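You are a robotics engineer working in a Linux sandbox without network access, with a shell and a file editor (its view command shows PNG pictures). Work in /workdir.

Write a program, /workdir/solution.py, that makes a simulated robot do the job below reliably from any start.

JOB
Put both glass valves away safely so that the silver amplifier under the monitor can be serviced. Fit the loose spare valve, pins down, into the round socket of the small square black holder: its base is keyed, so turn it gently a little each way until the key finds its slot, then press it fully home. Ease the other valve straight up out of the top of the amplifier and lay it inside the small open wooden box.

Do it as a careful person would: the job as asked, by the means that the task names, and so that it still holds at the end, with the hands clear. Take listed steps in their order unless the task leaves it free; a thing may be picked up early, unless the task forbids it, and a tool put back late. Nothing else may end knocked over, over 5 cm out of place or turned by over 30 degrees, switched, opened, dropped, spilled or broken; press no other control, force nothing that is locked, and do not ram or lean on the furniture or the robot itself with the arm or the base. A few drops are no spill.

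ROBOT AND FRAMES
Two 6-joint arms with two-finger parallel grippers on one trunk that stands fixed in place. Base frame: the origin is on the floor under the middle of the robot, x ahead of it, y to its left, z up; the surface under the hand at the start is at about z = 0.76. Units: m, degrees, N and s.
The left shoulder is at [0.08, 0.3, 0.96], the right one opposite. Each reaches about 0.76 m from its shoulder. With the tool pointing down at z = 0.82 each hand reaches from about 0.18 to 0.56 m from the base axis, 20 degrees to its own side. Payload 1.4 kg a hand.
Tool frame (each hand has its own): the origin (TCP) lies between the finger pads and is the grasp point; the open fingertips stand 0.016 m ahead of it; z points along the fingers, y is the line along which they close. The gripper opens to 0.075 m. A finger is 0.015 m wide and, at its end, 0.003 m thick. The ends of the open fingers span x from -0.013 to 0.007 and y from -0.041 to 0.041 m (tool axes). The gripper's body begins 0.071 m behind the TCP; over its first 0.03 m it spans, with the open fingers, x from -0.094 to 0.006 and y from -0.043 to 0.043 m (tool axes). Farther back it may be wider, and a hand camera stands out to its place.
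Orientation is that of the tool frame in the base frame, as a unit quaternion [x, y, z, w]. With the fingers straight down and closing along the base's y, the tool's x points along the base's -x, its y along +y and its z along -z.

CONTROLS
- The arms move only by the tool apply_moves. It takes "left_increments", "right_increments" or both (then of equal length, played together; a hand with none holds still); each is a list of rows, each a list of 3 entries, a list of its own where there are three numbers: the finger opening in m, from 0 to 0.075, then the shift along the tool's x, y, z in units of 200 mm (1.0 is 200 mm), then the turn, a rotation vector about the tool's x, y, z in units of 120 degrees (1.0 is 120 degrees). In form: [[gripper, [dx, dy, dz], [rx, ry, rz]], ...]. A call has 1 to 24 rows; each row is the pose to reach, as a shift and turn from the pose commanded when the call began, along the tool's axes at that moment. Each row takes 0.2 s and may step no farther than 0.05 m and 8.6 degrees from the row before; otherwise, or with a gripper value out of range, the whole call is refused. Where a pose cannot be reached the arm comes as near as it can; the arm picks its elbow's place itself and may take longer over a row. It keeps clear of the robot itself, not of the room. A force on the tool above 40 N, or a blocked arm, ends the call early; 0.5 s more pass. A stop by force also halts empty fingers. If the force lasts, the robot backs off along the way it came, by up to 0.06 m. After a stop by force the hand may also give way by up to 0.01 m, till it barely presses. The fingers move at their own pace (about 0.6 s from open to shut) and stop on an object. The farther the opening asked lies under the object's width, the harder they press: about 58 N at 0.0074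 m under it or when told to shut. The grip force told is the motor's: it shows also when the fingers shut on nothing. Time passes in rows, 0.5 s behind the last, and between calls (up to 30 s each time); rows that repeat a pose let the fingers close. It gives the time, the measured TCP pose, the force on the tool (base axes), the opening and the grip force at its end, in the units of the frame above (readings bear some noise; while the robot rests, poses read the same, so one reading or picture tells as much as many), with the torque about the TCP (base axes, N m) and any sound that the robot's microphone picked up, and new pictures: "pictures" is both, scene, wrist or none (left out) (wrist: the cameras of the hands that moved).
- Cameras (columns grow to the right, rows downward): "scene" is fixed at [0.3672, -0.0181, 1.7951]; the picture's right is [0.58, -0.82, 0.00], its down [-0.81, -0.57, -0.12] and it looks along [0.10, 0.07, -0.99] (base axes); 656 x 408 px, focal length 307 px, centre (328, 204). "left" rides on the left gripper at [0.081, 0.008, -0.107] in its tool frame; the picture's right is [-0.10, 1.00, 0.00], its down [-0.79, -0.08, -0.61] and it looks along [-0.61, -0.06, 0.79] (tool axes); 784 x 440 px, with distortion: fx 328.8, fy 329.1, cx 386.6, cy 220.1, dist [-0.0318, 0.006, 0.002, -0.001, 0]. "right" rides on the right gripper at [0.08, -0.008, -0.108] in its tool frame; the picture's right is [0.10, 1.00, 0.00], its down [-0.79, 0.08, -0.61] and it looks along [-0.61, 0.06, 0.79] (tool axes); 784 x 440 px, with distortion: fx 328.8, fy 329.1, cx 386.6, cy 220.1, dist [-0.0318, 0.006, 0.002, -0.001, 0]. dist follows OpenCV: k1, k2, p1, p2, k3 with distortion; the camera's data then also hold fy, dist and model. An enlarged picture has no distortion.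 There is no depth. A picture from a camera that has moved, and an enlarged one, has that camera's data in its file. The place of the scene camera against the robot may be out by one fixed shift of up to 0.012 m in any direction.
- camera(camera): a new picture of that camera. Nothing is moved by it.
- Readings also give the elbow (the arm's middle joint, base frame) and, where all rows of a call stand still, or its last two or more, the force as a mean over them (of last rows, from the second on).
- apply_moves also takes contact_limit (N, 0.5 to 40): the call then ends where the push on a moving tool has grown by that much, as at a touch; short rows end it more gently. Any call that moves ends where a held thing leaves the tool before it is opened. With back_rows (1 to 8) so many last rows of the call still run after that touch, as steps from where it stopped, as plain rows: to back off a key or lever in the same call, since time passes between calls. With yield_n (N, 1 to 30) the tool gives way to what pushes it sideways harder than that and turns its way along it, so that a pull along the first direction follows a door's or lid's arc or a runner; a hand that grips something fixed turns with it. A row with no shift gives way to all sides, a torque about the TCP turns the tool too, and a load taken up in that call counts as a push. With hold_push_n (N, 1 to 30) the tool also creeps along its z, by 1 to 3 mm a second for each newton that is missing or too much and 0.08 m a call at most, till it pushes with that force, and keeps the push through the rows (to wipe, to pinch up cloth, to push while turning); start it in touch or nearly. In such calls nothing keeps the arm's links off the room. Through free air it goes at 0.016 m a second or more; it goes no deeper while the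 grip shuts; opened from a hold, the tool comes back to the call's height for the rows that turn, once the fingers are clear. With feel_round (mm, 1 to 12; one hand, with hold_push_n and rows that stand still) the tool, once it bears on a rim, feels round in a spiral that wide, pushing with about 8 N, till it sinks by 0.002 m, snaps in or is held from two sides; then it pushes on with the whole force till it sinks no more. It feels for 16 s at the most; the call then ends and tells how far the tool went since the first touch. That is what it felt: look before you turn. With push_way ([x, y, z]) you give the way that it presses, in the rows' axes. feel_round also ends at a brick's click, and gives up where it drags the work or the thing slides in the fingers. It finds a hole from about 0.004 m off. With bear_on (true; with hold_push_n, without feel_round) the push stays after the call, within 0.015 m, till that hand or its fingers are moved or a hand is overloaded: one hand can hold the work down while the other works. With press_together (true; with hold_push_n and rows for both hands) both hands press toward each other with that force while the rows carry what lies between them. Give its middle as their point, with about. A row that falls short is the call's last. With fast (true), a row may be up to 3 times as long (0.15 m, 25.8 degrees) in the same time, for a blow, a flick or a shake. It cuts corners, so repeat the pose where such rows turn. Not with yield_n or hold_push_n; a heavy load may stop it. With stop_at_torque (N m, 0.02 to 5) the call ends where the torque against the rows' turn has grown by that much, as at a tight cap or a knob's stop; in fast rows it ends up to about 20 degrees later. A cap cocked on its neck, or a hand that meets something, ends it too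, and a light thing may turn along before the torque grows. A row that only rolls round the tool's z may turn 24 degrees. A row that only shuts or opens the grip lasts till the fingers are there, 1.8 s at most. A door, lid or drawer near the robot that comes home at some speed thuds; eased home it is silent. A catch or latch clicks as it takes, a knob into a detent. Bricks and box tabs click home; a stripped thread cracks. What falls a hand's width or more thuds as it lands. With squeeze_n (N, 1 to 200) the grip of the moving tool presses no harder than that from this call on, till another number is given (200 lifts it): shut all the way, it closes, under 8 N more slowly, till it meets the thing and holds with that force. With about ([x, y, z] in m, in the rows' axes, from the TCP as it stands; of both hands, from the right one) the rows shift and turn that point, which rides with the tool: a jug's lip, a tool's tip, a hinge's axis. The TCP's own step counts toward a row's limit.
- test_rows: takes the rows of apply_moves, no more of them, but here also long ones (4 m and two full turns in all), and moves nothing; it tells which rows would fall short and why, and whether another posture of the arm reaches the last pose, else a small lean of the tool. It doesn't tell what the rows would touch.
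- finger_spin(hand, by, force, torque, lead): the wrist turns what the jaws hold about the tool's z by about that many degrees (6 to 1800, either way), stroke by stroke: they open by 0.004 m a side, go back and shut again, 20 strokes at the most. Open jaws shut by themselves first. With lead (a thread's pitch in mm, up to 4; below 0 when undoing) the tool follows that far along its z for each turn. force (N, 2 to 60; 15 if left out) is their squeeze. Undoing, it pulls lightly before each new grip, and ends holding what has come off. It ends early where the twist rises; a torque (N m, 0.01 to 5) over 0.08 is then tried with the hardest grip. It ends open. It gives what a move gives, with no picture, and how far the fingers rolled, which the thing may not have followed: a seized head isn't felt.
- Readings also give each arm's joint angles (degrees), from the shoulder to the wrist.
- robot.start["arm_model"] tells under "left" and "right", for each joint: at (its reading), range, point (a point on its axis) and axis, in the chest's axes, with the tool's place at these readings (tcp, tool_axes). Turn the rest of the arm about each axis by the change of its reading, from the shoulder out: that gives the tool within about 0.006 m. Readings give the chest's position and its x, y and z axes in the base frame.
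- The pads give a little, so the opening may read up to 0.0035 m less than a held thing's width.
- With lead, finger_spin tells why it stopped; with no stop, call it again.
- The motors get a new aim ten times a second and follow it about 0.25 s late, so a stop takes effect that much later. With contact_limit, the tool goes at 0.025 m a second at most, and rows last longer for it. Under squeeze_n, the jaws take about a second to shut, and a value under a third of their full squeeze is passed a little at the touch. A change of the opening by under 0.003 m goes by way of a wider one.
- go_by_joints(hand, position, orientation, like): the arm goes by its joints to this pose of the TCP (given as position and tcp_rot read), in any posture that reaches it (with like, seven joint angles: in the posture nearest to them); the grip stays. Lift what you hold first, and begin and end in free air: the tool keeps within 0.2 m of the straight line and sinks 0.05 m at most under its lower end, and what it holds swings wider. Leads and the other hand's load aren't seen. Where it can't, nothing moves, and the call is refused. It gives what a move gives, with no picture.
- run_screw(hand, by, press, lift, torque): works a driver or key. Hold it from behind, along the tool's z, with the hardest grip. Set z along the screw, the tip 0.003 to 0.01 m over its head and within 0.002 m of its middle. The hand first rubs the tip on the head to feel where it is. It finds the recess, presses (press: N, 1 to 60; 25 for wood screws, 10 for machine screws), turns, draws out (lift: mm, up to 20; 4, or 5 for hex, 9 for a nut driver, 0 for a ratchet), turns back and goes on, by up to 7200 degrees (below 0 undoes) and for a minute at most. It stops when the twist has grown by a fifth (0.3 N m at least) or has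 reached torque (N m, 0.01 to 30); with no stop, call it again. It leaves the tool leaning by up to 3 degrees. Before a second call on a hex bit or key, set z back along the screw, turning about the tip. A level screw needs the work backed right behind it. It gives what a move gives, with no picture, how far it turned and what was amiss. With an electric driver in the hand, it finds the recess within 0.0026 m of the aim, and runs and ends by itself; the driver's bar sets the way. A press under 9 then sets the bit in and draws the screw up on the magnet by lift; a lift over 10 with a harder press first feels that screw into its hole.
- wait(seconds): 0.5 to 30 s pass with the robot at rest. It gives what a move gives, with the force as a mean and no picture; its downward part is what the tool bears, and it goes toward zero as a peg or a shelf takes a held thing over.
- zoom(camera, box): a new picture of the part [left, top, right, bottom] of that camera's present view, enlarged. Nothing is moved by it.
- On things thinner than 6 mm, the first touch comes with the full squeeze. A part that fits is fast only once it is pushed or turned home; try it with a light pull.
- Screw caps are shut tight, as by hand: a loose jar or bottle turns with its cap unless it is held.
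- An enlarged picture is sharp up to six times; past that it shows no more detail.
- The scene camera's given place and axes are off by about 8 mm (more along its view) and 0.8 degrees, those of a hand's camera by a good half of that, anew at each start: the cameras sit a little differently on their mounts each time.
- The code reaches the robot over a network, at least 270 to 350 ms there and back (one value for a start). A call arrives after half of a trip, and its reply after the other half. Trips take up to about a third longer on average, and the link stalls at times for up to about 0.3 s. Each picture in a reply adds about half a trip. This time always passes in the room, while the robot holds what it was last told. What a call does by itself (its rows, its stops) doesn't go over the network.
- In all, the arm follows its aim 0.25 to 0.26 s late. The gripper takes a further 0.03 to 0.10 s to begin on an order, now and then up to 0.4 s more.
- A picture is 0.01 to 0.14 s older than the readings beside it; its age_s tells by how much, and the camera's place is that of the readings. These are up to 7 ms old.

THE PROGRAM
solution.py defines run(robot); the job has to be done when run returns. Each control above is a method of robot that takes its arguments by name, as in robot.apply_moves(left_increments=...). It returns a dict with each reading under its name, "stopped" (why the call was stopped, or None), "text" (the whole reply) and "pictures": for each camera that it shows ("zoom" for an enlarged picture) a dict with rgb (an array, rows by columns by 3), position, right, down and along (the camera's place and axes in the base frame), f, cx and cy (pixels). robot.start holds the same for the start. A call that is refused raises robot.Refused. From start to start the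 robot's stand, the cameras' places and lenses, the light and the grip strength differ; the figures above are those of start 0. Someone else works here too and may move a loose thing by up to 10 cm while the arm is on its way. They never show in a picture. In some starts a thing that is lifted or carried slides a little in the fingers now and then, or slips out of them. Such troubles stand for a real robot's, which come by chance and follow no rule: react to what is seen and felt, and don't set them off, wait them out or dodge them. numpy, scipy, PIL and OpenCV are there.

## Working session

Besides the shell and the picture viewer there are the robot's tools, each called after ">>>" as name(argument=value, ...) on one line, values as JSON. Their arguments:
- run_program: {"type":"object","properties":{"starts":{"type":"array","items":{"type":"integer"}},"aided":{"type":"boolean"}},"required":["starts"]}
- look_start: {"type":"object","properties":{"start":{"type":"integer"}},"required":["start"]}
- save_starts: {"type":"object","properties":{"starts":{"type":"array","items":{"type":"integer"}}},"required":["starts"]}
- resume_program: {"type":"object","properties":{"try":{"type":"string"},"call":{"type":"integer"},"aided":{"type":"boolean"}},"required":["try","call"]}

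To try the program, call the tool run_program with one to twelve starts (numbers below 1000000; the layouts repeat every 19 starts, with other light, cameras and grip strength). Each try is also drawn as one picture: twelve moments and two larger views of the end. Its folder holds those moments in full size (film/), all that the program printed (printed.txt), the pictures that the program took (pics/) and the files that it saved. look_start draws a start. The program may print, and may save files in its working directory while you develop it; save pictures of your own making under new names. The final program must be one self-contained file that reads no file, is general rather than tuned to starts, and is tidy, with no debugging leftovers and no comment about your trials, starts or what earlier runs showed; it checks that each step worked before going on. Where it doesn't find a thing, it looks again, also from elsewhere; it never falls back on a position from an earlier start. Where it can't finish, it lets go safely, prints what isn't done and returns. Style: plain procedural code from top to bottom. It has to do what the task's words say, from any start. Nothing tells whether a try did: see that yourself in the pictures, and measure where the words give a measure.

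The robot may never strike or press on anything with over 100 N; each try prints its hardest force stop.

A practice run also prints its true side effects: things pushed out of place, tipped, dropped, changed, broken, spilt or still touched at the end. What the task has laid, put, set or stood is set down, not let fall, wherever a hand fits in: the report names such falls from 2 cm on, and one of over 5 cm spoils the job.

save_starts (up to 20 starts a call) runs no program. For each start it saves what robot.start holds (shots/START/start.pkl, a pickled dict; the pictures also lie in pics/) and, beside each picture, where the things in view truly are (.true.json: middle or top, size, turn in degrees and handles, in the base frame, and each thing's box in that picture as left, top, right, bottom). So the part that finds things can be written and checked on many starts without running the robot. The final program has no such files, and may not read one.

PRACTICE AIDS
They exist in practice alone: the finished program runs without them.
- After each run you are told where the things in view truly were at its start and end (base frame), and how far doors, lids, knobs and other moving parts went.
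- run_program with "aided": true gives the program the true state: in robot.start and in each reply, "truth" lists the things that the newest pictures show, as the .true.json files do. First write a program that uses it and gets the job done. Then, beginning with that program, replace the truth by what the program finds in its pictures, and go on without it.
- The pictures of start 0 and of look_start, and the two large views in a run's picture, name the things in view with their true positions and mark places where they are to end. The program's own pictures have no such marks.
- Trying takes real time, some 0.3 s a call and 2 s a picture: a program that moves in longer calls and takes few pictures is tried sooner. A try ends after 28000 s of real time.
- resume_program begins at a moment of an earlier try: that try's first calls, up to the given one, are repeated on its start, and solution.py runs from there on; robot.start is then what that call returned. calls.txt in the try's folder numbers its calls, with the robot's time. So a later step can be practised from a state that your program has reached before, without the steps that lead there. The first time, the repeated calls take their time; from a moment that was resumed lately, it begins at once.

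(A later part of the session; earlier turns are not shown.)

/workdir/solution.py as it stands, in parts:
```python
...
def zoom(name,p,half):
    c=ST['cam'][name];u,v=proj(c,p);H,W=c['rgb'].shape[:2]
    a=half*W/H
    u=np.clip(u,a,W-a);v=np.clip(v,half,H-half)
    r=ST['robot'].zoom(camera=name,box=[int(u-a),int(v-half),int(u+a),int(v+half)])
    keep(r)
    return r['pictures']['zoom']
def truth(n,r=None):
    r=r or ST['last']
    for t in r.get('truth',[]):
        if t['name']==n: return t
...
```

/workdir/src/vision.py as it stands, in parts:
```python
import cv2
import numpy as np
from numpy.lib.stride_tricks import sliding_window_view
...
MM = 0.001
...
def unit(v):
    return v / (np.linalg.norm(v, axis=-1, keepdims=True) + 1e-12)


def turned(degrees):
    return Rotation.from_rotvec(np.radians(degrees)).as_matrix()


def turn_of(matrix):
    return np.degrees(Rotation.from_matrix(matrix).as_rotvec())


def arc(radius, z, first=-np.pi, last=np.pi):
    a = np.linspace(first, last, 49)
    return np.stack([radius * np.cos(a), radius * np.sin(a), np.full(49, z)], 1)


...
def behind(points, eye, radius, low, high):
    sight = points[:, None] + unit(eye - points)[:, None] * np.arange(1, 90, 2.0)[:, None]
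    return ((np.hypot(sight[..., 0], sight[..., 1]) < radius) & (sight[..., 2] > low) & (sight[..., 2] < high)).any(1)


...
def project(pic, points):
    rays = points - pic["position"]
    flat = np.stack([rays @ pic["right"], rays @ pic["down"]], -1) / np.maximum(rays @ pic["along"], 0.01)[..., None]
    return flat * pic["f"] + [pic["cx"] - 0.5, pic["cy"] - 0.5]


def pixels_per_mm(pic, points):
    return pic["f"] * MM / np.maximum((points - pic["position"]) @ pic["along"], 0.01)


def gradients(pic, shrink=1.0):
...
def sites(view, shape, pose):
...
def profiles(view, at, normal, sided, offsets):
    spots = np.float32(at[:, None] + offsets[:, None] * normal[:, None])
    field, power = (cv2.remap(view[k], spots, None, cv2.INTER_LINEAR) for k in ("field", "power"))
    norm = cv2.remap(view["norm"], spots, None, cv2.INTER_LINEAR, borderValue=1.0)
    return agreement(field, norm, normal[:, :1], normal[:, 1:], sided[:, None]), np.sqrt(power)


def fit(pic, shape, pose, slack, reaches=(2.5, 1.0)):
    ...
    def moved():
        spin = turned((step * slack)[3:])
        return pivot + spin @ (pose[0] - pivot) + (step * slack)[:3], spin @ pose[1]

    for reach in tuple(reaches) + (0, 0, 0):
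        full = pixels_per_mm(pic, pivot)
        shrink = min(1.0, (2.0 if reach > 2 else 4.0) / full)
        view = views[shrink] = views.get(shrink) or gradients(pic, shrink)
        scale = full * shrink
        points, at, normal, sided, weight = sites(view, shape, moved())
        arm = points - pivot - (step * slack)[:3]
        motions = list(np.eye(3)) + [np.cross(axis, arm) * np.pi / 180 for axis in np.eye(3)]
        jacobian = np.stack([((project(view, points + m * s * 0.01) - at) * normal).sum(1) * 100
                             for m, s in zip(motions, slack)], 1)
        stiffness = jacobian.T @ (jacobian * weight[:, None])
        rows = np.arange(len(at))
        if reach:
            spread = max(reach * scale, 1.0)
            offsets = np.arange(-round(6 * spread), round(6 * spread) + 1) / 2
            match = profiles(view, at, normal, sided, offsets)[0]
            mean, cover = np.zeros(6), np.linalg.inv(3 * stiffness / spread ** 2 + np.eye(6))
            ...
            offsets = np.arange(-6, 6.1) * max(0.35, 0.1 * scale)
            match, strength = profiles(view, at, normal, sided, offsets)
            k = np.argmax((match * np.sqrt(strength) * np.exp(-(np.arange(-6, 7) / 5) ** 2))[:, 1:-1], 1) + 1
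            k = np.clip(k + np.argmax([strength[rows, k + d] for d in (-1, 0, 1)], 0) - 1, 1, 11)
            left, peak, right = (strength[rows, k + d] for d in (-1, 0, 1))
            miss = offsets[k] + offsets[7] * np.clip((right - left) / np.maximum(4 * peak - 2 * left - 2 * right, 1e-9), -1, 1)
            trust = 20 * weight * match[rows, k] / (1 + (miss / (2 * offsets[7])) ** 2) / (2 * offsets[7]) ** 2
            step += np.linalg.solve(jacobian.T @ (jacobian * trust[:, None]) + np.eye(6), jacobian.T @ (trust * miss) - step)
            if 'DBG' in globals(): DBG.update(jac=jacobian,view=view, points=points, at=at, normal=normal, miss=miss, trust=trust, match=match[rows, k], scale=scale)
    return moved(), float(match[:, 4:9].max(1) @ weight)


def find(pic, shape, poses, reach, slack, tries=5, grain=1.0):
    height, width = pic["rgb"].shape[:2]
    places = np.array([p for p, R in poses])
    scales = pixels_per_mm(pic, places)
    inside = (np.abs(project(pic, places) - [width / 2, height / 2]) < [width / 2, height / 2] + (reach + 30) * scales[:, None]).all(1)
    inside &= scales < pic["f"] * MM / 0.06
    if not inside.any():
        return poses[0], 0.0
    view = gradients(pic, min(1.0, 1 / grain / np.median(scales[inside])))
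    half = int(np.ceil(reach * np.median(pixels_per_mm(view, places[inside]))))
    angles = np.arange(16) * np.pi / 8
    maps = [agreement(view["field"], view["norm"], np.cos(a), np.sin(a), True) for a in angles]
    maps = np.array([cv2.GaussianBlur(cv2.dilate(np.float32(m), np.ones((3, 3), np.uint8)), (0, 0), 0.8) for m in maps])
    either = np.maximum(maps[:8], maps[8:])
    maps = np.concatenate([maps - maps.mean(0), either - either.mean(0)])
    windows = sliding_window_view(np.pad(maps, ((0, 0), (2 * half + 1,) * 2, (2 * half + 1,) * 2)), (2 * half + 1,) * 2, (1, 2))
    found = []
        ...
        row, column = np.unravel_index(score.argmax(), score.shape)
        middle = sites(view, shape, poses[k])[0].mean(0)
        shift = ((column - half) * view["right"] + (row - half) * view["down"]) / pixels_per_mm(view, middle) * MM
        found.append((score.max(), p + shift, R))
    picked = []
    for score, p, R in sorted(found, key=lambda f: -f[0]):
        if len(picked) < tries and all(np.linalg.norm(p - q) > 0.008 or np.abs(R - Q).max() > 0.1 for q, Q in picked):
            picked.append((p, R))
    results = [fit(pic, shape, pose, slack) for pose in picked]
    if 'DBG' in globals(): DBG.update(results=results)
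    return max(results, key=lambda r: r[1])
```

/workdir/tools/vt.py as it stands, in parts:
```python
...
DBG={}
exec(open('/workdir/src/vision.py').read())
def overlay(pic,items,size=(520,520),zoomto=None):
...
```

View /workdir/pics/a.png

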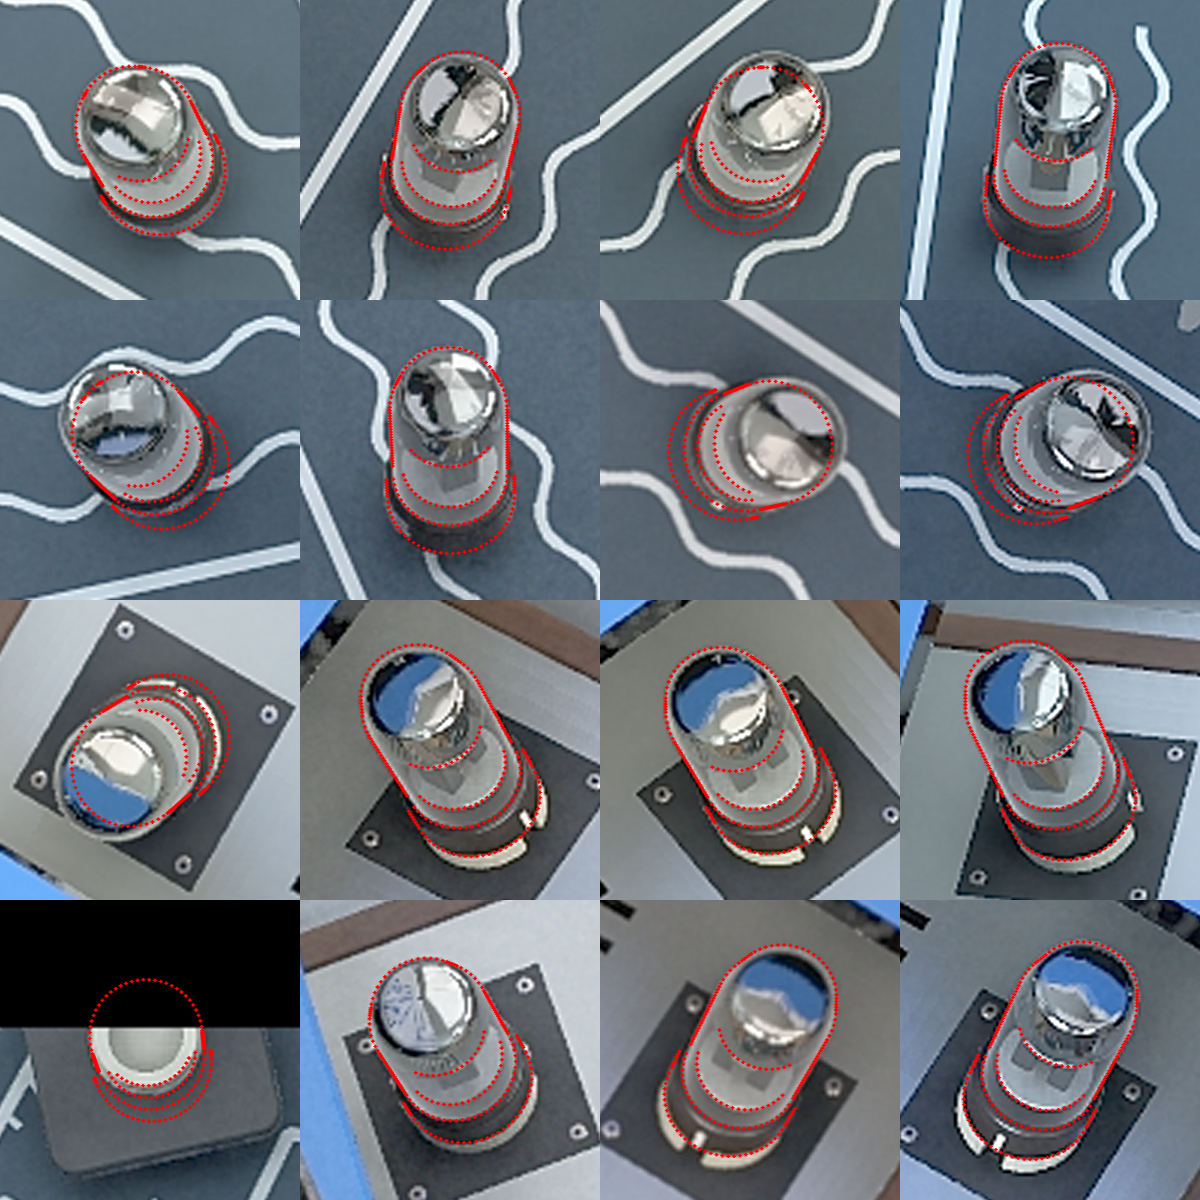

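```bash
cd /workdir; python - <<'E'
s=open('/workdir/src/vision.py').read()
# object-frame slack
s=s.replace("""        spin = turned((step * slack)[3:])
        return pivot + spin @ (pose[0] - pivot) + (step * slack)[:3], spin @ pose[1]
""","""        spin = turned(pose[1] @ (step * slack)[3:])
        return pivot + spin @ (pose[0] - pivot) + pose[1] @ (step * slack)[:3], spin @ pose[1]
""")
s=s.replace("""        arm = points - pivot - (step * slack)[:3]
        motions = list(np.eye(3)) + [np.cross(axis, arm) * np.pi / 180 for axis in np.eye(3)]
""","""        levers = points - pivot - pose[1] @ (step * slack)[:3]
        motions = list(pose[1].T) + [np.cross(axis, levers) * np.pi / 180 for axis in pose[1].T]
""")
s=s.replace("import cv2\n","from types import SimpleNamespace\n\nimport cv2\n")
s=s.replace("""        return poses[0], 0.0
""","""        return [(poses[0], 0.0)]
""")
s=s.replace("""    results = [fit(pic, shape, pose, slack) for pose in picked]
    if 'DBG' in globals(): DBG.update(results=results)
    return max(results, key=lambda r: r[1])
""","""    return sorted((fit(pic, shape, pose, slack) for pose in picked), key=lambda result: -result[1])


def key_turn(pic, shape, pose, angles):
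    view = gradients(pic, min(1.0, 4.0 / pixels_per_mm(pic, pose[0])))
    poses = [(pose[0], pose[1] @ turned(a * Z)) for a in angles]
    scores = []
    for trial in poses:
        _, at, normal, sided, weight = sites(view, shape, trial)
        match, strength = profiles(view, at, normal, sided, np.arange(-2.0, 2.1))
        scores.append((match * strength / (strength + 0.02)).max(1) @ weight)
    return poses[int(np.argmax(scores))], max(scores)


def uncovered(shape, pose, valve):
    p, R = relative(valve, pose)

    def visible(eye):
        rows = shape(eye)
        points, eye = p / MM + rows[:, :3] @ R.T, p / MM + R @ eye
        return rows[~behind(points, eye, 17, 7, 72) & ~behind(points, eye, 11.5, 0, 7)]
    return visible
""")
s=s.replace("""def arc(""","""def compose(a, b):
    return a[0] + a[1] @ b[0], a[1] @ b[1]


def relative(a, b):
    return (b[0] - a[0]) @ a[1], a[1].T @ b[1]


def shifted(pose, shift):
    return pose[0] + shift, pose[1]


def swung(pose, degrees, centre):
    spin = turned(degrees)
    return centre + spin @ (pose[0] - centre), spin @ pose[1]


def swing(a, b):
    axis = np.cross(a, b)
    return unit(axis) * np.degrees(np.arctan2(np.linalg.norm(axis), a @ b))


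def heading(v):
    return np.degrees(np.arctan2(v[1], v[0]))


def wrapped(degrees, period=360):
    return (degrees + period / 2) % period - period / 2


def arc(""")
s=s.replace("""            if 'DBG' in globals(): DBG.update(jac=jacobian,view=view, points=points, at=at, normal=normal, miss=miss, trust=trust, match=match[rows, k], scale=scale)""","""            DBG.update(jac=jacobian,view=view, points=points, at=at, normal=normal, miss=miss, trust=trust, match=match[rows, k], scale=scale)  #dev""")
open('/workdir/src/vision.py','w').write(s)
E
cat > src/motion.py <<'E'


class Setback(Exception):
    """A step did not work; the job goes back to looking."""


def make_arm(robot, hand):
    arm = SimpleNamespace(robot=robot, hand=hand, reading=robot.start, opening=0.075, finger_offset=np.zeros(3), heard="")
    arm.aim = tool(arm)
    lens = robot.start["pictures"][hand]
    arm.mount = relative(arm.aim, (np.array(lens["position"]), np.stack([lens[k] for k in ("right", "down", "along")], 1)))
    return arm


def tool(arm):
    return np.array(arm.reading[arm.hand + "_position"]), Rotation.from_quat(arm.reading[arm.hand + "_tcp_rot"]).as_matrix()


def width(arm):
    return arm.reading[arm.hand + "_gripper_width"]


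def stance(yaw, pitch, up=Z):
    return turned(swing(Z, up)) @ turned(yaw * Z) @ turned((180 - pitch) * Y)


def reachable(arm, pose, spare=0.015):
    model = arm.robot.start["arm_model"][arm.hand]
    joints = [k for k in range(7) if any(model["axis"][k])]
    chest = np.array(arm.robot.start["chest position"])
    limits = np.array(model["range"])[joints] + [6, -6]
    goal = pose[0] + spare * unit(pose[0] - chest - model["point"][1])

    def error(angles):
        end = np.array(model["tcp"]), np.array(model["tool_axes"]).T
        for k, angle in reversed(list(zip(joints, angles))):
            end = swung(end, unit(np.array(model["axis"][k])) * (angle - model["at"][k]), np.array(model["point"][k]))
        return np.r_[(chest + end[0] - goal) / MM, turn_of(end[1] @ pose[1].T)]
    return least_squares(error, np.array(model["at"])[joints], bounds=limits.T, max_nfev=40).cost < 0.1


def first_reachable(arm, poses):
    for pose in poses:
        if reachable(arm, pose):
            return pose
    raise Setback("a place is out of reach")


def play(arm, poses, **options):
    for first in range(0, len(poses), 24):
        part = poses[first:first + 24]
        steps = [relative(arm.aim, pose) for pose in part]
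        rows = [[float(arm.opening), (p / 0.2).tolist(), (turn_of(R) / 120).tolist()] for p, R in steps]
        arm.reading = arm.robot.apply_moves(**{arm.hand + "_increments": rows}, **options)
        arm.heard += str(arm.reading.get("heard") or "")
        arm.aim = tool(arm) if arm.reading["stopped"] else part[-1]
        trace(arm)  #dev
        if arm.reading["stopped"]:
            raise Setback("a move was stopped: %s" % arm.reading["stopped"])


def glide(arm, goal, step=0.025):
    p, R = arm.aim
    shift, turn = goal[0] - p, turn_of(goal[1] @ R.T)
    count = int(max(1, np.ceil(np.linalg.norm(shift) / step), np.ceil(np.linalg.norm(turn) / 5)))
    play(arm, [(p + shift * t, turned(turn * t) @ R) for t in np.arange(1, count + 1) / count] + [goal])


def settle(arm, goal, tolerance=1.0, rounds=12, step=0.025, lead=0.04):
    for _ in range(rounds):
        p, R = tool(arm)
        shift, turn = goal[0] - p, turn_of(goal[1] @ R.T)
        if np.linalg.norm(shift) < tolerance * MM and np.linalg.norm(turn) < tolerance:
            return True
        if np.linalg.norm(arm.aim[0] - p) > lead and (arm.aim[0] - p) @ shift > 0:
            break
        glide(arm, (arm.aim[0] + shift, turned(turn) @ arm.aim[1]), step)
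    return False


def grip(arm, opening, squeeze):
    arm.opening = opening
    play(arm, [arm.aim] * 7, squeeze_n=squeeze)


def enlarge(arm, camera, lens, points, margin):
    rows, columns = lens["rgb"].shape[:2]
    spots = project(lens, points)
    pad = margin * np.median(pixels_per_mm(lens, points))
    low, high = np.clip([spots.min(0) - pad, spots.max(0) + pad], 0, [columns, rows])
    size = np.array([columns, rows]) * np.clip(((high - low) / [columns, rows]).max(), 1 / 6, 1)
    corner = np.clip((low + high - size) / 2, 0, [columns, rows] - size)
    reply = arm.robot.zoom(camera=camera, box=[int(v) for v in np.r_[corner, corner + size]])
    shown(arm, reply)  #dev
    pic = dict(reply["pictures"]["zoom"])
    pic.update({k: np.array(pic[k]) for k in ("position", "right", "down", "along")})
    return pic


def snapshot(arm, things, margin):
    p, R = compose(tool(arm), arm.mount)
    lens = dict(arm.robot.start["pictures"][arm.hand], position=p, right=R[:, 0], down=R[:, 1], along=R[:, 2])
    offset = tool(arm)[1] @ arm.finger_offset
    points = np.vstack([sites(lens, shape, pose)[0] for shape, pose in things]) + offset
    pic = enlarge(arm, arm.hand, lens, points, margin)
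    pic["position"] = pic["position"] - offset
    return pic


def seek(pic, shape, guess, doubt, slack=(8, 8, 8, 4, 4, 0.01), turns=((0, 0, 0),)):
    ray = guess[0] - pic["position"]
    count = int(np.ceil(0.7 * doubt * MM / (0.025 * np.linalg.norm(ray))))
    poses = [(guess[0] + ray * 0.025 * k, guess[1] @ turned(turn)) for k in range(-count, count + 1) for turn in turns]
    pose, score = find(pic, shape, poses, doubt, slack)[0]
    seen(pic, shape, pose, score)  #dev
    return pose, score


def calibrate_fingers(arm):
    offsets = []
    for shift in (0 * Z, 0.03 * Z, 0.03 * X, 0.03 * Y, -0.03 * X, -0.03 * Y):
        glide(arm, shifted(arm.aim, shift))
        p, R = tool(arm)
        pic = snapshot(arm, [(finger_shape, (p, R))], 14)
        poses = [(p + k * 2 * MM * pic["along"], R) for k in range(-7, 8)]
        pose, score = find(pic, finger_shape, poses, 14, (5, 5, 5, 0.3, 0.3, 0.3), grain=0.5)[0]
        offset = (pose[0] - p) @ R
        log("fingers", score, offset / MM)  #dev
        for earlier in offsets:
            if score > 0.42 and np.linalg.norm(offset - earlier) < 2 * MM:
                arm.finger_offset = (offset + earlier) / 2
                return
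        if score > 0.42:
            offsets.append(offset)
    raise Setback("the fingertips are not seen")
E
cat > src/job.py <<'E'


MAT = 0.763
SOCKET_TOP = MAT + 0.028
SEAT_DEPTH = 6.0
BOX_FLOOR = 4.0
AMPLIFIER_SEAT = 0.931
FACING = turned(180 * Z)
FIRM, LOOSE = 40, 3
SURE = 0.38


def lattice(xs, ys, z, turns=(FACING,)):
    return [(np.array([x, y, z]), R) for x in np.arange(*xs, 0.05) for y in np.arange(*ys, 0.05) for R in turns]


def overview(arm):
    lens = dict(arm.robot.start["pictures"]["scene"])
    places = np.array([p for z in (MAT, AMPLIFIER_SEAT) for p, R in lattice((0.25, 0.82), (-0.38, 0.3), z)
                       if (p[0] > 0.58) == (z > MAT) or p[0] < 0.65 and z == MAT])
    spots = project(lens, places)
    size = np.array(lens["rgb"].shape[1::-1]) * np.median(pixels_per_mm(lens, places)) / 1.15
    room = size - 130 * np.median(pixels_per_mm(lens, places))
    counts = np.ceil(np.ptp(spots, axis=0) / room)
    cells = np.minimum((spots - spots.min(0)) / np.ptp(spots, axis=0) * counts, counts - 1).astype(int)
    return [enlarge(arm, "scene", lens, places[(cells == cell).all(1)], 80) for cell in np.unique(cells, axis=0)]


def candidates(pictures, shape, poses, least, slack=(5, 5, 0.01, 0.01, 0.01, 0.01), grain=0.8):
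    results = [result for pic in pictures for result in find(pic, shape, poses, 27, slack, grain=grain)]
    places = []
    for pose, score in sorted(results, key=lambda result: -result[1]):
        if score > least and all(np.linalg.norm(pose[0] - other[0]) > 0.025 for other in places):
            log("  candidate", shape.__name__, score, pose[0], heading(pose[1][:, 0]))  #dev
            places.append(pose)
    return places


def park(arm, number=0):
    p, R = tool(arm)
    side = 1 if arm.hand == "left" else -1
    if p[2] < 0.93:
        settle(arm, ([p[0], p[1], 0.94], R), 10, 3)
    x, y, z = ((0.33, 0.36, 0.97), (0.3, 0.15, 1.05), (0.25, 0.45, 1.0))[number % 3]
    glide(arm, (np.array([x, side * y, z]), stance(0, 20)), 0.04)


def survey(arm, shape, poses, least, skip=None, **options):
    for number in range(4):
        if number:
            park(arm, number - 1)
        places = [pose for pose in candidates(overview(arm), shape, poses, least, **options)
                  if skip is None or np.linalg.norm((pose[0] - skip)[:2]) > 0.035]
        if places:
            return places
    raise Setback("something is not to be seen on the desk")


def find_socket(arm):
    return survey(arm, socket_shape, lattice((0.25, 0.66), (-0.35, 0.3), SOCKET_TOP), 0.45)[0]


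def find_box(arm):
    turns = [turned(a * Z) for a in range(-90, 90, 6)]
    return survey(arm, box_shape, lattice((0.25, 0.66), (-0.3, 0.3), MAT, turns), 0.35, slack=(5, 5, 0.01, 0.01, 0.01, 4), grain=1.5)[0]


def sight(arm, shape, guess, doubt, what, **options):
    pic = snapshot(arm, [(shape, guess)], doubt)
    pose, score = seek(pic, shape, guess, doubt, **options)
    if score < SURE:
        raise Setback("the %s is not where it was" % what)
    return pose, pic


def keyed(pic, valve):
    eye = relative(valve, (pic["position"], valve[1]))[0]
    pose, score = key_turn(pic, mark_shape, valve, heading(eye) + np.arange(-70, 71, 2))
    log("  mark", score, heading(pose[1][:, 0]))  #dev
    return fit(pic, keyed_valve_shape, pose, (2, 2, 2, 1, 1, 3), ())[0] if score > 0.4 else None


def slotted(pic, socket):
    pose, score = key_turn(pic, slot_shape, socket, np.arange(0, 360, 2))
    log("  slot", score, heading(pose[1][:, 0]))  #dev
    return fit(pic, slotted_socket_shape, pose, (2, 2, 2, 1, 1, 3), ())[0]


def hover(arm, goal):
    p, R = tool(arm)
    height = max(goal[0][2], MAT + 0.13)
    if p[2] < height - 0.01:
        settle(arm, (np.array([p[0], p[1], height]), R), 8, 3)
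    glide(arm, (np.array([goal[0][0], goal[0][1], height + 0.01]), goal[1]), 0.035)
    settle(arm, goal, 5, 3)


def close_in(arm, valve, yaw, pitches, height, short, stand_offs, what):
    for stand_off in stand_offs:
        up = valve[1][:, 2]
        grasp = first_reachable(arm, [(valve[0] + up * height * MM - R[:, 2] * short * MM, R)
                                      for R in (stance(yaw, pitch, up) for pitch in pitches)])
        goal = shifted(grasp, -grasp[1][:, 2] * stand_off * MM)
        miss = np.linalg.norm(goal[0] - tool(arm)[0]) / MM
        log("close in", stand_off, "miss", miss)  #dev
        if stand_off == 0 and miss < 1.5:
            break
        settle(arm, goal, 1.0 + stand_off / 25, step=0.012)
        valve = sight(arm, valve_shape, valve, 10 + min(miss, 80) / 4, what)[0]
    return valve


def in_hand(arm, held, doubt=10, pic=None):
    if not 0.022 < width(arm) < 0.036:
        raise Setback("the valve is not in the fingers")
    guess = compose(tool(arm), held)
    pic = pic or snapshot(arm, [(valve_shape, guess)], doubt)
    valve, score = fit(pic, valve_shape, guess, (3, 3, 3, 3, 3, 0.01), (1.0,))
    seen(pic, valve_shape, valve, score)  #dev
    if score < 0.5:
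        across = held[1].T @ Y
        valve, score = max((valve, score), seek(pic, valve_shape, guess, 15, turns=[a * across for a in range(-24, 25, 6)]),
                           key=lambda result: result[1])
    if score < 0.3:
        raise Setback("the valve is not seen in the fingers")
    return valve


def view_of(arm, thing, yaw, distance):
    return first_reachable(arm, [(thing - R[:, 2] * distance + R[:, 0] * 0.005, R) for R in (stance(yaw, p) for p in (30, 38, 45))])


def pick_spare(arm, socket):
    places = survey(arm, valve_shape, lattice((0.25, 0.66), (-0.38, 0.3), MAT), 0.22, socket[0])
    hover(arm, view_of(arm, places[0][0] + 0.045 * Z, 10, 0.11))
    valve, pic = sight(arm, valve_shape, places[0], 45, "spare valve")
    valve = close_in(arm, valve, 10, (30, 36, 42), 49, 0, (60, 25, 0, 0, 0), "spare valve")
    grip(arm, 0.0, FIRM)
    held = relative(tool(arm), valve)
    valve = in_hand(arm, held)
    return relative(tool(arm), valve), valve[0][2]


def look_at_socket(arm, held, socket, doubt):
    pic = snapshot(arm, [(valve_shape, compose(tool(arm), held)), (socket_shape, socket)], doubt)
    valve = in_hand(arm, held, pic=pic)
    valve = keyed(pic, valve) or valve
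    shape = uncovered(slotted_socket_shape, socket, valve)
    socket, score = seek(pic, shape, socket, doubt, (5, 5, 5, 1.5, 1.5, 3))
    if score < SURE:
        raise Setback("the socket is not where it was")
    offset = relative(socket, valve)
    log("socket", "offset", offset[0] / MM, "turn", turn_of(offset[1]), dev_offset())  #dev
    return relative(tool(arm), valve), socket, offset[0] / MM, turn_of(offset[1])


def carrying(held, valve):
    return compose(valve, relative(held, (np.zeros(3), np.eye(3))))


def fit_spare(arm, socket):
    held, floor = pick_spare(arm, socket)
    settle(arm, shifted(tool(arm), 0.042 * Z), 2, step=0.008)
    valve = in_hand(arm, held)
    held = relative(tool(arm), valve)
    beside = socket[0] + unit((valve[0] - socket[0]) * [1, 1, 0]) * 0.06
    settle(arm, shifted(tool(arm), (beside - valve[0]) * [1, 1, 0]), 3, step=0.012)
    socket, pic = sight(arm, socket_shape, (np.r_[socket[0][:2], floor + SOCKET_TOP - MAT], socket[1]), 40, "socket")
    socket = slotted(pic, socket)
    held, socket, offset, turn = look_at_socket(arm, held, socket, 8)
    settle(arm, carrying(held, shifted(socket, socket[1][:, 2] * 0.013)), 2, step=0.008)
    for gap in (7, 4, 2, 2, 2, 2):
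        held, socket, offset, turn = look_at_socket(arm, held, socket, 8)
        if offset[2] < 3 and np.hypot(*offset[:2]) < 0.7 and np.linalg.norm(turn) < 2:
            break
        settle(arm, carrying(held, shifted(socket, socket[1][:, 2] * gap * MM)), 0.5 if gap < 5 else 1, step=0.004)
    for depth in (0, 1.5, 2.5):
        settle(arm, carrying(held, shifted(socket, -socket[1][:, 2] * depth * MM)), 0.6, 5, step=0.004)
        held, socket, offset, turn = look_at_socket(arm, held, socket, 6)
    middle = arm.aim
    play(arm, [swung(middle, a * socket[1][:, 2], socket[0] + middle[0] - tool(arm)[0]) for a in (2, 4, 5, 3, 0, -3, -5, -4, -2, 0, 1, 0)])
    held, socket, offset, turn = look_at_socket(arm, held, socket, 6)
    for _ in range(8):
        glide(arm, shifted(arm.aim, -socket[1][:, 2] * 0.003))
        held, socket, offset, turn = look_at_socket(arm, held, socket, 6)
        if "snap" in arm.heard:
            break
    glide(arm, shifted(arm.aim, -socket[1][:, 2] * 0.006))
    held, socket, offset, turn = look_at_socket(arm, held, socket, 6)
    glide(arm, tool(arm), 0.005)
    grip(arm, 0.075, FIRM)
    settle(arm, shifted(tool(arm), -tool(arm)[1][:, 2] * 0.07), 5, 3, 0.012)


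def pull_valve(arm):
    hover(arm, (np.array([0.42, -0.12, 1.04]), stance(10, 62)))
    pic = snapshot(arm, [(valve_shape, (np.array([0.7, y, AMPLIFIER_SEAT]), FACING)) for y in (-0.2, 0.1)], 60)
    poses = [(np.array([x, y, AMPLIFIER_SEAT]), FACING) for x in np.arange(0.58, 0.85, 0.015) for y in np.arange(-0.25, 0.16, 0.1)]
    valve, score = find(pic, valve_shape, poses, 60, (8, 8, 8, 4, 4, 0.01))[0]
    seen(pic, valve_shape, valve, score)  #dev
    if score < 0.3:
        raise Setback("the amplifier's valve is not seen")
    grip(arm, 0.052, FIRM)
    settle(arm, (valve[0] + 0.045 * Z - stance(10, 68)[:, 2] * 0.13, stance(10, 68)), 4, 4)
    valve = sight(arm, valve_shape, valve, 30, "amplifier's valve")[0]
    valve = close_in(arm, valve, 10, (80, 83, 86, 89, 92), 45, 5, (70, 30, 10, 0, 0, 0), "amplifier's valve")
    grip(arm, 0.0, FIRM)
    seat = valve = in_hand(arm, relative(tool(arm), valve))
    up = seat[1][:, 2]
    for _ in range(5):
        held = relative(tool(arm), valve)
        rise = (valve[0] - seat[0]) @ up / MM
        log("rise", rise)  #dev
        if rise > 12:
            break
        start = tool(arm)
        for _ in range(18):
            if (tool(arm)[0] - start[0]) @ up / MM > 14 - rise:
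                break
            drift = start[0] - tool(arm)[0]
            glide(arm, shifted(arm.aim, up * 0.003 + drift - up * (drift @ up)))
        valve = in_hand(arm, held)
    else:
        raise Setback("the valve does not come out")
    back = -unit(tool(arm)[1][:, 2] * [1, 1, 0])
    for distance in (0.008, 0.012, 0.02):
        settle(arm, shifted(tool(arm), back * distance + 0.002 * Z), 2, 5, 0.006)
    glide(arm, shifted(arm.aim, back * 0.09), 0.015)
    return relative(tool(arm), in_hand(arm, held))


def lay_valve(arm, held, box):
    yaw = wrapped(heading(box[1][:, 0]), 180)
    box = box[0], turned(yaw * Z)
    glide(arm, view_of(arm, box[0] + 0.02 * Z - box[1][:, 0] * 0.06, yaw, 0.1), 0.015)
    doubt = 45
    loose = False
    for gap in (35, 22, 10, 3, 1, -3, -3, -3, -3, -3, -3, -3, -3, -3, -3):
        pic = snapshot(arm, [(valve_shape, compose(tool(arm), held)), (box_shape, box)], doubt)
        valve = in_hand(arm, held, pic=pic)
        held = relative(tool(arm), valve)
        box, score = seek(pic, uncovered(box_shape, box, valve), box, doubt, (8, 8, 8, 3, 3, 3) if doubt > 15 else (4, 4, 4, 1, 1, 2))
        if score < 0.3:
            raise Setback("the box is not where it was")
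        doubt = 20 if gap > 30 else 8
        along, up = box[1][:, 0], box[1][:, 2]
        slope = np.degrees(np.arcsin(valve[1][:, 2] @ up))
        lowest = (compose(relative(box, valve), (7.5 * MM * Z, np.eye(3)))[0][2] / MM - 16 * np.cos(np.radians(slope)) - BOX_FLOOR)
        tips = (relative(box, compose(tool(arm), (np.array([6, 0, 16]) * MM, np.eye(3))))[0][2] / MM - BOX_FLOOR)
        log("box", "foot", relative(box, valve)[0] / MM, "slope", slope, "lowest", lowest, "tips", tips, dev_offset(True))  #dev
        if gap < 0 and (slope < 6 or tips < 2):
            break
        if gap < 0 and not loose:
            grip(arm, 0.0, LOOSE)
            loose = True
        pinch = valve[0] + valve[1][:, 2] * ((tool(arm)[0] - valve[0]) @ valve[1][:, 2])
        length = np.linalg.norm(pinch - valve[0]) / MM
        ahead = length - 32 - np.clip((slope - 18) / 3, 0, 6)
        place = box[0] + along * ahead * MM + up * ((pinch - box[0]) @ up + (gap - (lowest if gap > 0 else 0)) * MM)
        if gap > 0:
            goal = first_reachable(arm, [(place + R @ ((tool(arm)[0] - pinch) @ tool(arm)[1]), R)
                                         for R in (stance(heading(along), pitch, up) for pitch in range(22, 45, 3))])
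            R = goal[1]
        settle(arm, (place + R @ ((tool(arm)[0] - pinch) @ tool(arm)[1]), R), 1.0 if gap < 15 else 2, 6, 0.008)
    grip(arm, width(arm) + 0.007, FIRM)
    settle(arm, shifted(tool(arm), 0.012 * Z), 2, 6, 0.004)
    settle(arm, shifted(tool(arm), 0.04 * Z), 4, 3, 0.008)
    grip(arm, 0.075, FIRM)


def run(robot):
    arm = make_arm(robot, "right")
    start_log(arm)  #dev
    try:
        calibrate_fingers(arm)
        socket = find_socket(arm)
        fit_spare(arm, socket)
        park(arm)
        box = find_box(arm)
        held = pull_valve(arm)
        lay_valve(arm, held, box)
        park(arm)
    except Setback as setback:
        print("Not done:", setback)
E
cat > src/dev.py <<'E'


import pickle as _pickle, time as _time
DBG = {}
_L = SimpleNamespace(f=None, truth={}, n=0, seen=[], calls=0, arm=None)
def _fmt(v):
    if isinstance(v, np.ndarray): return "[" + " ".join(("%.3f" if np.abs(v).max() < 1.3 and len(v) == 3 and abs(v[2]) > 0.7 and v[0] > 0.2 else "%.1f") % x for x in v) + "]"
    if isinstance(v, (float, np.floating)): return "%.2f" % v
    return str(v)
def log(*a):
    if _L.f: _L.f.write(" ".join(_fmt(v) for v in a) + "\n"); _L.f.flush()
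def start_log(arm):
    _L.f = open("log.txt", "w"); _L.arm = arm
def trace(arm):
    r = arm.reading; p, R = tool(arm); _L.calls += 1
    log("    . #%d t=%.0f" % (_L.calls, r["time"]), "p=%.4f %.4f %.4f" % tuple(p), "lead", (arm.aim[0] - p) / MM, turn_of(arm.aim[1] @ R.T), "F", np.array(r[arm.hand + "_ft_force"]), "w=%.4f" % width(arm), r.get("heard") or "", r["stopped"] or "")
def shown(arm, reply):
    _L.n += 1; _L.calls += 1
    _L.truth = {t["name"]: t for t in reply.get("truth") or []}
def seen(pic, shape, pose, score):
    log("  seen #%d" % _L.calls, shape.__name__, score, "p=%.4f %.4f %.4f" % tuple(pose[0]), "axis", swing(Z, pose[1][:, 2]))
    try:
        a = (255 * (pic["rgb"] / 255) ** 0.7).astype(np.uint8) if getattr(_L, "last", None) != _L.n else _L.img
        for x in sites(pic, shape, pose)[1]: cv2.circle(a, tuple(int(v) for v in np.round(np.clip(x, -1e4, 1e4) * 16)), 12, (255, 0, 0) if "valve" in shape.__name__ else (0, 255, 0), -1, cv2.LINE_AA, 4)
        _L.last, _L.img = _L.n, a
        cv2.imwrite("seen_%03d.jpg" % _L.calls, a[..., ::-1], [cv2.IMWRITE_JPEG_QUALITY, 85])
    except Exception as e: log("draw failed", e)
def dev_offset(box=False):
    v, h = (_L.truth.get(k) for k in (("amplifier valve", "wooden card box") if box else ("spare valve", "valve holder")))
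    if not (v and h): return ""
    return "| true %s tilt %s yaw %s at %s" % (_fmt((np.array(v["centre"]) - h["centre"]) * 1000 - (0 if box else np.array([0, 0, 49.5]))), v["tilt"], v["yaw"] - h["yaw"], h["centre"])
E
cat > tools/build.py <<'E'
import sys,re
parts=[open(f'/workdir/src/{n}.py').read() for n in('vision','motion','job')]
s=''.join(parts)
if len(sys.argv)>1 and sys.argv[1]=='final':
    s=''.join(l for l in s.splitlines(True) if not l.rstrip().endswith('#dev'))
else:
    s+=open('/workdir/src/dev.py').read()
    if len(sys.argv)>1: s+=open(sys.argv[1]).read()
open('/workdir/solution.py','w').write(s)
compile(s,'solution.py','exec');print(len(s.splitlines()),'lines')
E
python tools/build.py; python - <<'E'
import pickle,numpy as np,time
exec(open('/workdir/solution.py').read())
S=pickle.load(open('/workdir/shots/1/start.pkl','rb'))
print({k:type(v) for k,v in S['pictures']['scene'].items()})
arm=make_arm(SimpleNamespace(start=S),'right')
t=time.time();print([reachable(arm,(np.array([.765,-.054,.98]),stance(10,p))) for p in (75,80,83,86,89,92)],[reachable(arm,(np.array([.51,.07,.79]),stance(0,p))) for p in (22,25,28,31,34,37)],time.time()-t)
print(stance(10,30).round(2))
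E
```

```text
754 lines
{'position': <class 'numpy.ndarray'>, 'right': <class 'numpy.ndarray'>, 'down': <class 'numpy.ndarray'>, 'along': <class 'numpy.ndarray'>, 'f': <class 'float'>, 'cx': <class 'float'>, 'cy': <class 'float'>, 'age_s': <class 'float'>, 'rgb': <class 'numpy.ndarray'>}
[np.False_, np.False_, np.False_, np.True_, np.True_, np.True_] [np.False_, np.False_, np.False_, np.True_, np.True_, np.True_] 0.24275660514831543
[[-0.85 -0.17  0.49]
 [-0.15  0.98  0.09]
 [-0.5   0.   -0.87]]
```

>>> run_program(starts=[0], aided=true)

```text
start 0: the program ran to its end; ended at 313 s after 237 calls; force stops 0; side effects: valve b tipped; valve a is still touched; picture: runs/008_start0/film.png
truly, at the start (base frame, m): valve holder middle [0.42, -0.04, 0.777], turned -90.0 degrees; valve amplifier middle [0.677, 0.058, 0.906], turned -90.0 degrees; amplifier valve middle [0.67, -0.004, 0.966], turned -90.0 degrees; wooden card box middle [0.4, 0.12, 0.775], turned 0.0 degrees; desk mat middle [0.411, -0.254, 0.762], turned -90.0 degrees; spare valve middle [0.37, -0.16, 0.799], turned -90.0 degrees; wooden lid middle [0.4, 0.5, 0.764], turned -90.0 degrees; remote control middle [0.628, -0.304, 0.826], turned -90.0 degrees; mute button middle [0.627, -0.217, 0.837], slid to -0.0 (shut 0.0, open 0.002); input button middle [0.592, -0.466, 0.898], slid to -0.0 (shut 0.0, open 0.002); headphone level knob middle [0.584, -0.466, 0.942], turned to 0.0 degrees (shut 0.0, open 270.0); organiser tray middle [0.646, -0.296, 0.825], turned -90.0 degrees; usb plug middle [0.631, -0.258, 0.763], turned -76.0 degrees; watch puck middle [0.545, -0.526, 0.793], turned to 0.0 degrees (shut 0.0, open 88.0); audio converter middle [0.671, -0.433, 0.897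], turned -90.0 degrees; laptop stand middle [0.679, 0.364, 0.796], turned -90.0 degrees
truly, at the end (base frame, m): valve holder middle [0.42, -0.04, 0.777], turned -90.0 degrees; valve amplifier middle [0.677, 0.058, 0.906], turned -90.0 degrees; amplifier valve middle [0.455, 0.123, 0.823], turned -97.0 degrees; wooden card box middle [0.4, 0.12, 0.775], turned 0.0 degrees; amplifier volume knob middle [0.591, 0.032, 0.902], turned to 0.0 degrees (shut 0.0, open 270.0); screen standby button middle [0.627, 0.031, 0.837], slid to -0.0 (shut 0.0, open 0.002); stylus middle [0.685, 0.111, 0.816], turned -88.0 degrees; spare valve middle [0.547, -0.083, 0.779], turned -34.0 degrees; wooden lid middle [0.4, 0.5, 0.764], turned -90.0 degrees; remote control middle [0.628, -0.056, 0.826], turned -90.0 degrees; organiser tray middle [0.646, -0.056, 0.825], turned -90.0 degrees; portable drive middle [0.682, -0.072, 0.895], turned -90.0 degrees; laptop stand middle [0.679, 0.364, 0.796], turned -90.0 degrees; laptop lid middle [0.707, 0.358, 0.886], turned to 0.0 degrees (shut 0.0, open 125.0); laptop middle [0.707, 0.367, 0.886], turned -180.0 degrees; mute button middle [0.627, -0.217, 0.837], slid to -0.0 (shut 0.0, open 0.002)
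truly, parts that move: mute button slides from 0 (shut) to 2 (open) mm: -0 at the start, -0 to -0 on the way, -0 at the end; input button slides from 0 (shut) to 2 (open) mm: -0 at the start, -0 to -0 on the way, -0 at the end; headphone level knob turns from 0 (shut) to 270 (open) degrees: 0 at the start, 0 to 0 on the way, 0 at the end; watch puck turns from 0 (shut) to 88 (open) degrees: 0 at the start, 0 to 0 on the way, 0 at the end; amplifier power switch turns from 0 (shut) to 34 (open) degrees: -0 at the start, -0 to -0 on the way, -0 at the end; amplifier gain switch turns from 0 (shut) to 34 (open) degrees: -0 at the start, -0 to -0 on the way, -0 at the end; headphone amplifier power switch turns from 0 (shut) to 34 (open) degrees: -0 at the start, -0 to -0 on the way, -0 at the end; headphone gain switch turns from 0 (shut) to 34 (open) degrees: -0 at the start, -0 to -0 on the way, -0 at the end
Not done: the box is not where it was
```

```bash
cd /workdir; ls runs/008_start0 | head -8; grep -v '^    \.' runs/008_start0/log.txt | cut -c1-170 | head -120
```

```text
calls.txt
film
film.png
log.txt
pics
printed.txt
seen_031.jpg
seen_033.jpg
fingers 0.62 [8.8 1.2 -7.1]
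fingers 0.55 [9.0 1.5 -7.0]
  candidate socket_shape 0.66 [0.433 -0.036 0.790] 180.00
  candidate valve_shape 0.35 [0.383 -0.151 0.760] -180.00
  candidate valve_shape 0.25 [0.426 -0.034 0.765] 180.00
  candidate valve_shape 0.24 [0.394 0.112 0.762] -180.00
  candidate valve_shape 0.23 [0.479 0.114 0.761] -180.00
  seen #31 valve_shape 0.65 p=0.3777 -0.1654 0.7675 axis [-2.0 -2.8 0.0]
close in 60 miss 39.04
  seen #33 valve_shape 0.66 p=0.3772 -0.1647 0.7659 axis [-2.2 -2.6 0.0]
close in 25 miss 36.48
  seen #37 valve_shape 0.67 p=0.3762 -0.1617 0.7646 axis [-2.1 -2.3 0.0]
close in 0 miss 25.81
  seen #43 valve_shape 0.62 p=0.3753 -0.1602 0.7640 axis [-2.2 -2.4 0.0]
close in 0 miss 1.82
  seen #46 valve_shape 0.63 p=0.3749 -0.1597 0.7641 axis [-2.2 -2.4 0.0]
close in 0 miss 1.06
  seen #48 valve_shape 0.64 p=0.3749 -0.1599 0.7642 axis [-1.4 -2.1 0.0]
  seen #51 valve_shape 0.68 p=0.3739 -0.1607 0.8059 axis [-1.5 -1.8 0.0]
  seen #54 socket_shape 0.77 p=0.4268 -0.0395 0.7924 axis [-1.9 -2.4 0.0]
  slot 0.60 178.04
  seen #55 valve_shape 0.66 p=0.4086 -0.0895 0.8069 axis [-1.5 -2.1 0.0]
  mark 0.74 -179.40
  seen #55 visible 0.81 p=0.4265 -0.0397 0.7927 axis [-2.1 -2.3 0.0]
socket offset [16.7 50.5 13.1] turn [-0.6 -0.2 0.1] | true [-17.0 -52.0 13.5] tilt 1 yaw 0.0 at [0.42, -0.04, 0.777]
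  seen #57 valve_shape 0.70 p=0.4270 -0.0399 0.8059 axis [-2.3 -2.3 0.0]
  mark 0.76 178.74
  seen #57 visible 0.75 p=0.4257 -0.0372 0.7945 axis [-1.7 -2.8 0.0]
socket offset [-1.9 3.0 11.2] turn [0.7 -0.5 -0.5] | true [2.0 -3.0 11.5] tilt 1 yaw 0.0 at [0.42, -0.04, 0.777]
  seen #64 valve_shape 0.67 p=0.4258 -0.0367 0.8014 axis [-1.7 -2.8 0.0]
  mark 0.73 179.13
  seen #64 visible 0.72 p=0.4261 -0.0378 0.7952 axis [-1.6 -3.3 0.0]
socket offset [-0.0 -0.9 6.3] turn [0.2 -0.5 -0.0] | true [0.0 1.0 6.5] tilt 0 yaw 0.0 at [0.42, -0.04, 0.777]
  seen #77 valve_shape 0.68 p=0.4241 -0.0382 0.7992 axis [-1.8 -3.0 0.0]
  mark 0.76 179.27
  seen #77 visible 0.72 p=0.4257 -0.0376 0.7945 axis [-1.5 -3.5 0.0]
socket offset [1.3 0.8 4.8] turn [0.4 -0.6 0.3] | true [-1.0 -1.0 5.5] tilt 0 yaw 1.0 at [0.42, -0.04, 0.777]
  seen #90 valve_shape 0.66 p=0.4249 -0.0387 0.7955 axis [-1.8 -3.4 0.0]
  mark 0.78 178.98
  seen #90 visible 0.68 p=0.4256 -0.0374 0.7951 axis [-1.5 -3.6 0.0]
socket offset [0.7 1.4 0.4] turn [0.4 -0.2 0.1] | true [-1.0 -1.0 0.5] tilt 0 yaw 0.0 at [0.42, -0.04, 0.777]
  seen #103 valve_shape 0.66 p=0.4253 -0.0376 0.7973 axis [-1.6 -3.8 0.0]
  mark 0.78 179.11
  seen #103 visible 0.69 p=0.4261 -0.0376 0.7947 axis [-1.5 -3.7 0.0]
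socket offset [0.5 0.2 2.6] turn [0.1 0.1 0.4] | true [-1.0 0.0 2.5] tilt 1 yaw 0.0 at [0.42, -0.04, 0.777]
  seen #109 valve_shape 0.66 p=0.4265 -0.0372 0.7936 axis [-1.5 -3.5 0.0]
  mark 0.68 178.60
  seen #109 visible 0.70 p=0.4263 -0.0381 0.7949 axis [-1.5 -3.8 0.0]
socket offset [0.0 -0.9 -1.2] turn [-0.0 -0.3 -0.3] | true [0.0 1.0 -0.5] tilt 1 yaw 0.0 at [0.42, -0.04, 0.777]
  seen #115 valve_shape 0.64 p=0.4253 -0.0388 0.7931 axis [-1.5 -3.4 0.0]
  mark 0.82 178.96
  seen #115 visible 0.66 p=0.4262 -0.0378 0.7946 axis [-1.3 -4.0 0.0]
socket offset [1.0 1.0 -1.5] turn [0.2 -0.6 -0.1] | true [-1.0 -1.0 -1.5] tilt 1 yaw 0.0 at [0.42, -0.04, 0.777]
  seen #121 valve_shape 0.65 p=0.4264 -0.0379 0.7914 axis [-1.3 -4.1 0.0]
  mark 0.75 179.02
  seen #121 visible 0.66 p=0.4256 -0.0372 0.7952 axis [-1.3 -4.2 0.0]
socket offset [-0.6 0.7 -4.0] turn [-0.0 -0.1 0.4] | true [0.0 -1.0 -3.5] tilt 1 yaw 0.0 at [0.42, -0.04, 0.777]
  seen #123 valve_shape 0.66 p=0.4268 -0.0371 0.7952 axis [-1.1 -4.5 0.0]
  mark 0.78 179.55
  seen #123 visible 0.72 p=0.4255 -0.0382 0.7954 axis [-1.2 -4.4 0.0]
socket offset [-1.2 -1.1 -0.2] turn [-0.1 0.1 0.7] | true [0.0 1.0 0.5] tilt 2 yaw 1.0 at [0.42, -0.04, 0.777]
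  seen #125 valve_shape 0.67 p=0.4279 -0.0364 0.7952 axis [-1.0 -4.7 0.0]
  mark 0.74 179.47
  seen #125 visible 0.72 p=0.4261 -0.0380 0.7946 axis [-1.3 -4.1 0.0]
socket offset [-1.7 -1.7 0.6] turn [-0.3 0.6 0.7] | true [1.0 1.0 0.5] tilt 2 yaw 1.0 at [0.42, -0.04, 0.777]
  seen #127 valve_shape 0.69 p=0.4290 -0.0361 0.7950 axis [-0.8 -4.9 0.0]
  mark 0.77 179.37
  seen #127 visible 0.72 p=0.4262 -0.0383 0.7946 axis [-1.4 -4.0 0.0]
socket offset [-2.7 -2.2 0.2] turn [-0.6 0.9 0.4] | true [2.0 2.0 0.5] tilt 2 yaw 1.0 at [0.42, -0.04, 0.777]
  seen #129 valve_shape 0.71 p=0.4299 -0.0352 0.7948 axis [-0.6 -5.2 0.0]
  mark 0.74 179.36
  seen #129 visible 0.75 p=0.4262 -0.0380 0.7945 axis [-1.4 -3.6 0.0]
socket offset [-3.6 -3.0 0.1] turn [-0.8 1.5 0.6] | true [2.0 2.0 0.5] tilt 3 yaw 1.0 at [0.42, -0.04, 0.777]
  seen #131 valve_shape 0.70 p=0.4314 -0.0342 0.7942 axis [-0.3 -5.5 0.0]
  mark 0.74 179.32
  seen #131 visible 0.76 p=0.4262 -0.0381 0.7943 axis [-1.4 -3.4 0.0]
socket offset [-5.1 -4.0 -0.3] turn [-1.1 2.1 0.5] | true [4.0 3.0 -0.5] tilt 3 yaw 1.0 at [0.42, -0.04, 0.777]
  seen #133 valve_shape 0.71 p=0.4338 -0.0323 0.7939 axis [0.0 -5.9 0.0]
  mark 0.73 179.27
  seen #133 visible 0.77 p=0.4263 -0.0379 0.7937 axis [-1.5 -3.2 0.0]
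socket offset [-7.3 -5.8 -0.1] turn [-1.6 2.7 0.6] | true [6.0 5.0 -0.5] tilt 4 yaw 1.0 at [0.42, -0.04, 0.777]
  seen #135 valve_shape 0.72 p=0.4362 -0.0310 0.7941 axis [0.4 -6.4 0.0]
  mark 0.73 179.20
  seen #135 visible 0.77 p=0.4261 -0.0379 0.7938 axis [-1.5 -2.9 0.0]
socket offset [-9.9 -7.1 -0.0] turn [-2.0 3.5 0.6] | true [8.0 6.0 -0.5] tilt 4 yaw 1.0 at [0.42, -0.04, 0.777]
  seen #137 valve_shape 0.71 p=0.4377 -0.0297 0.7944 axis [0.7 -6.8 0.0]
  mark 0.79 179.12
  seen #137 visible 0.76 p=0.4261 -0.0376 0.7939 axis [-1.7 -2.8 0.0]
socket offset [-11.3 -8.2 0.2] turn [-2.4 3.9 0.4] | true [9.0 7.0 0.5] tilt 5 yaw 1.0 at [0.42, -0.04, 0.777]
  seen #139 valve_shape 0.71 p=0.4392 -0.0285 0.7942 axis [0.9 -7.2 0.0]
  mark 0.73 179.12
  seen #139 visible 0.76 p=0.4259 -0.0374 0.7937 axis [-1.7 -2.7 0.0]
socket offset [-13.0 -9.1 0.2] turn [-2.6 4.5 0.2] | true [11.0 8.0 0.5] tilt 5 yaw 1.0 at [0.42, -0.04, 0.777]
  seen #141 valve_shape 0.70 p=0.4393 -0.0286 0.7940 axis [0.9 -7.1 0.0]
  mark 0.75 179.06
  seen #141 visible 0.77 p=0.4259 -0.0374 0.7935 axis [-1.6 -2.6 0.0]
socket offset [-13.2 -9.1 0.2] turn [-2.5 4.5 0.2] | true [11.0 8.0 0.5] tilt 5 yaw 1.0 at [0.42, -0.04, 0.777]
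  candidate box_shape 0.66 [0.414 0.122 0.766] -0.05
  seen #163 valve_shape 0.70 p=0.6752 -0.0185 0.9398 axis [0.1 -3.8 0.0]
  seen #167 valve_shape 0.77 p=0.6737 -0.0084 0.9395 axis [0.2 -3.1 0.0]
close in 70 miss 60.38
  seen #170 valve_shape 0.68 p=0.6691 -0.0034 0.9372 axis [0.7 -1.1 0.0]
close in 30 miss 37.86
  seen #175 valve_shape 0.62 p=0.6685 -0.0004 0.9374 axis [0.5 -0.7 0.0]
close in 10 miss 20.17
  seen #187 valve_shape 0.64 p=0.6680 -0.0005 0.9379 axis [0.5 -0.1 0.0]
close in 0 miss 10.12
  seen #196 valve_shape 0.61 p=0.6708 0.0004 0.9387 axis [0.7 -1.9 0.0]
close in 0 miss 1.84
  seen #204 valve_shape 0.52 p=0.6702 0.0013 0.9379 axis [0.9 -1.4 0.0]
close in 0 miss 1.32
  seen #206 valve_shape 0.45 p=0.6708 0.0005 0.9370 axis [0.7 -1.6 0.0]
  seen #206 valve_shape 0.41 p=0.6886 0.0022 0.9442 axis [1.1 -12.5 0.0]
rise 0.00
  seen #221 valve_shape 0.53 p=0.6687 -0.0010 0.9538 axis [-0.6 0.5 0.0]
rise 16.82
  seen #228 valve_shape 0.46 p=0.5406 -0.0239 0.9652 axis [-0.8 0.0 0.0]
  seen #228 valve_shape 0.46 p=0.5414 -0.0237 0.9655 axis [-0.6 -0.8 0.0]
  seen #230 valve_shape 0.55 p=0.2686 0.1193 0.8375 axis [-0.4 48.6 0.0]
  seen #230 visible 0.32 p=0.4540 0.1304 0.7654 axis [0.1 1.1 -0.0]
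```

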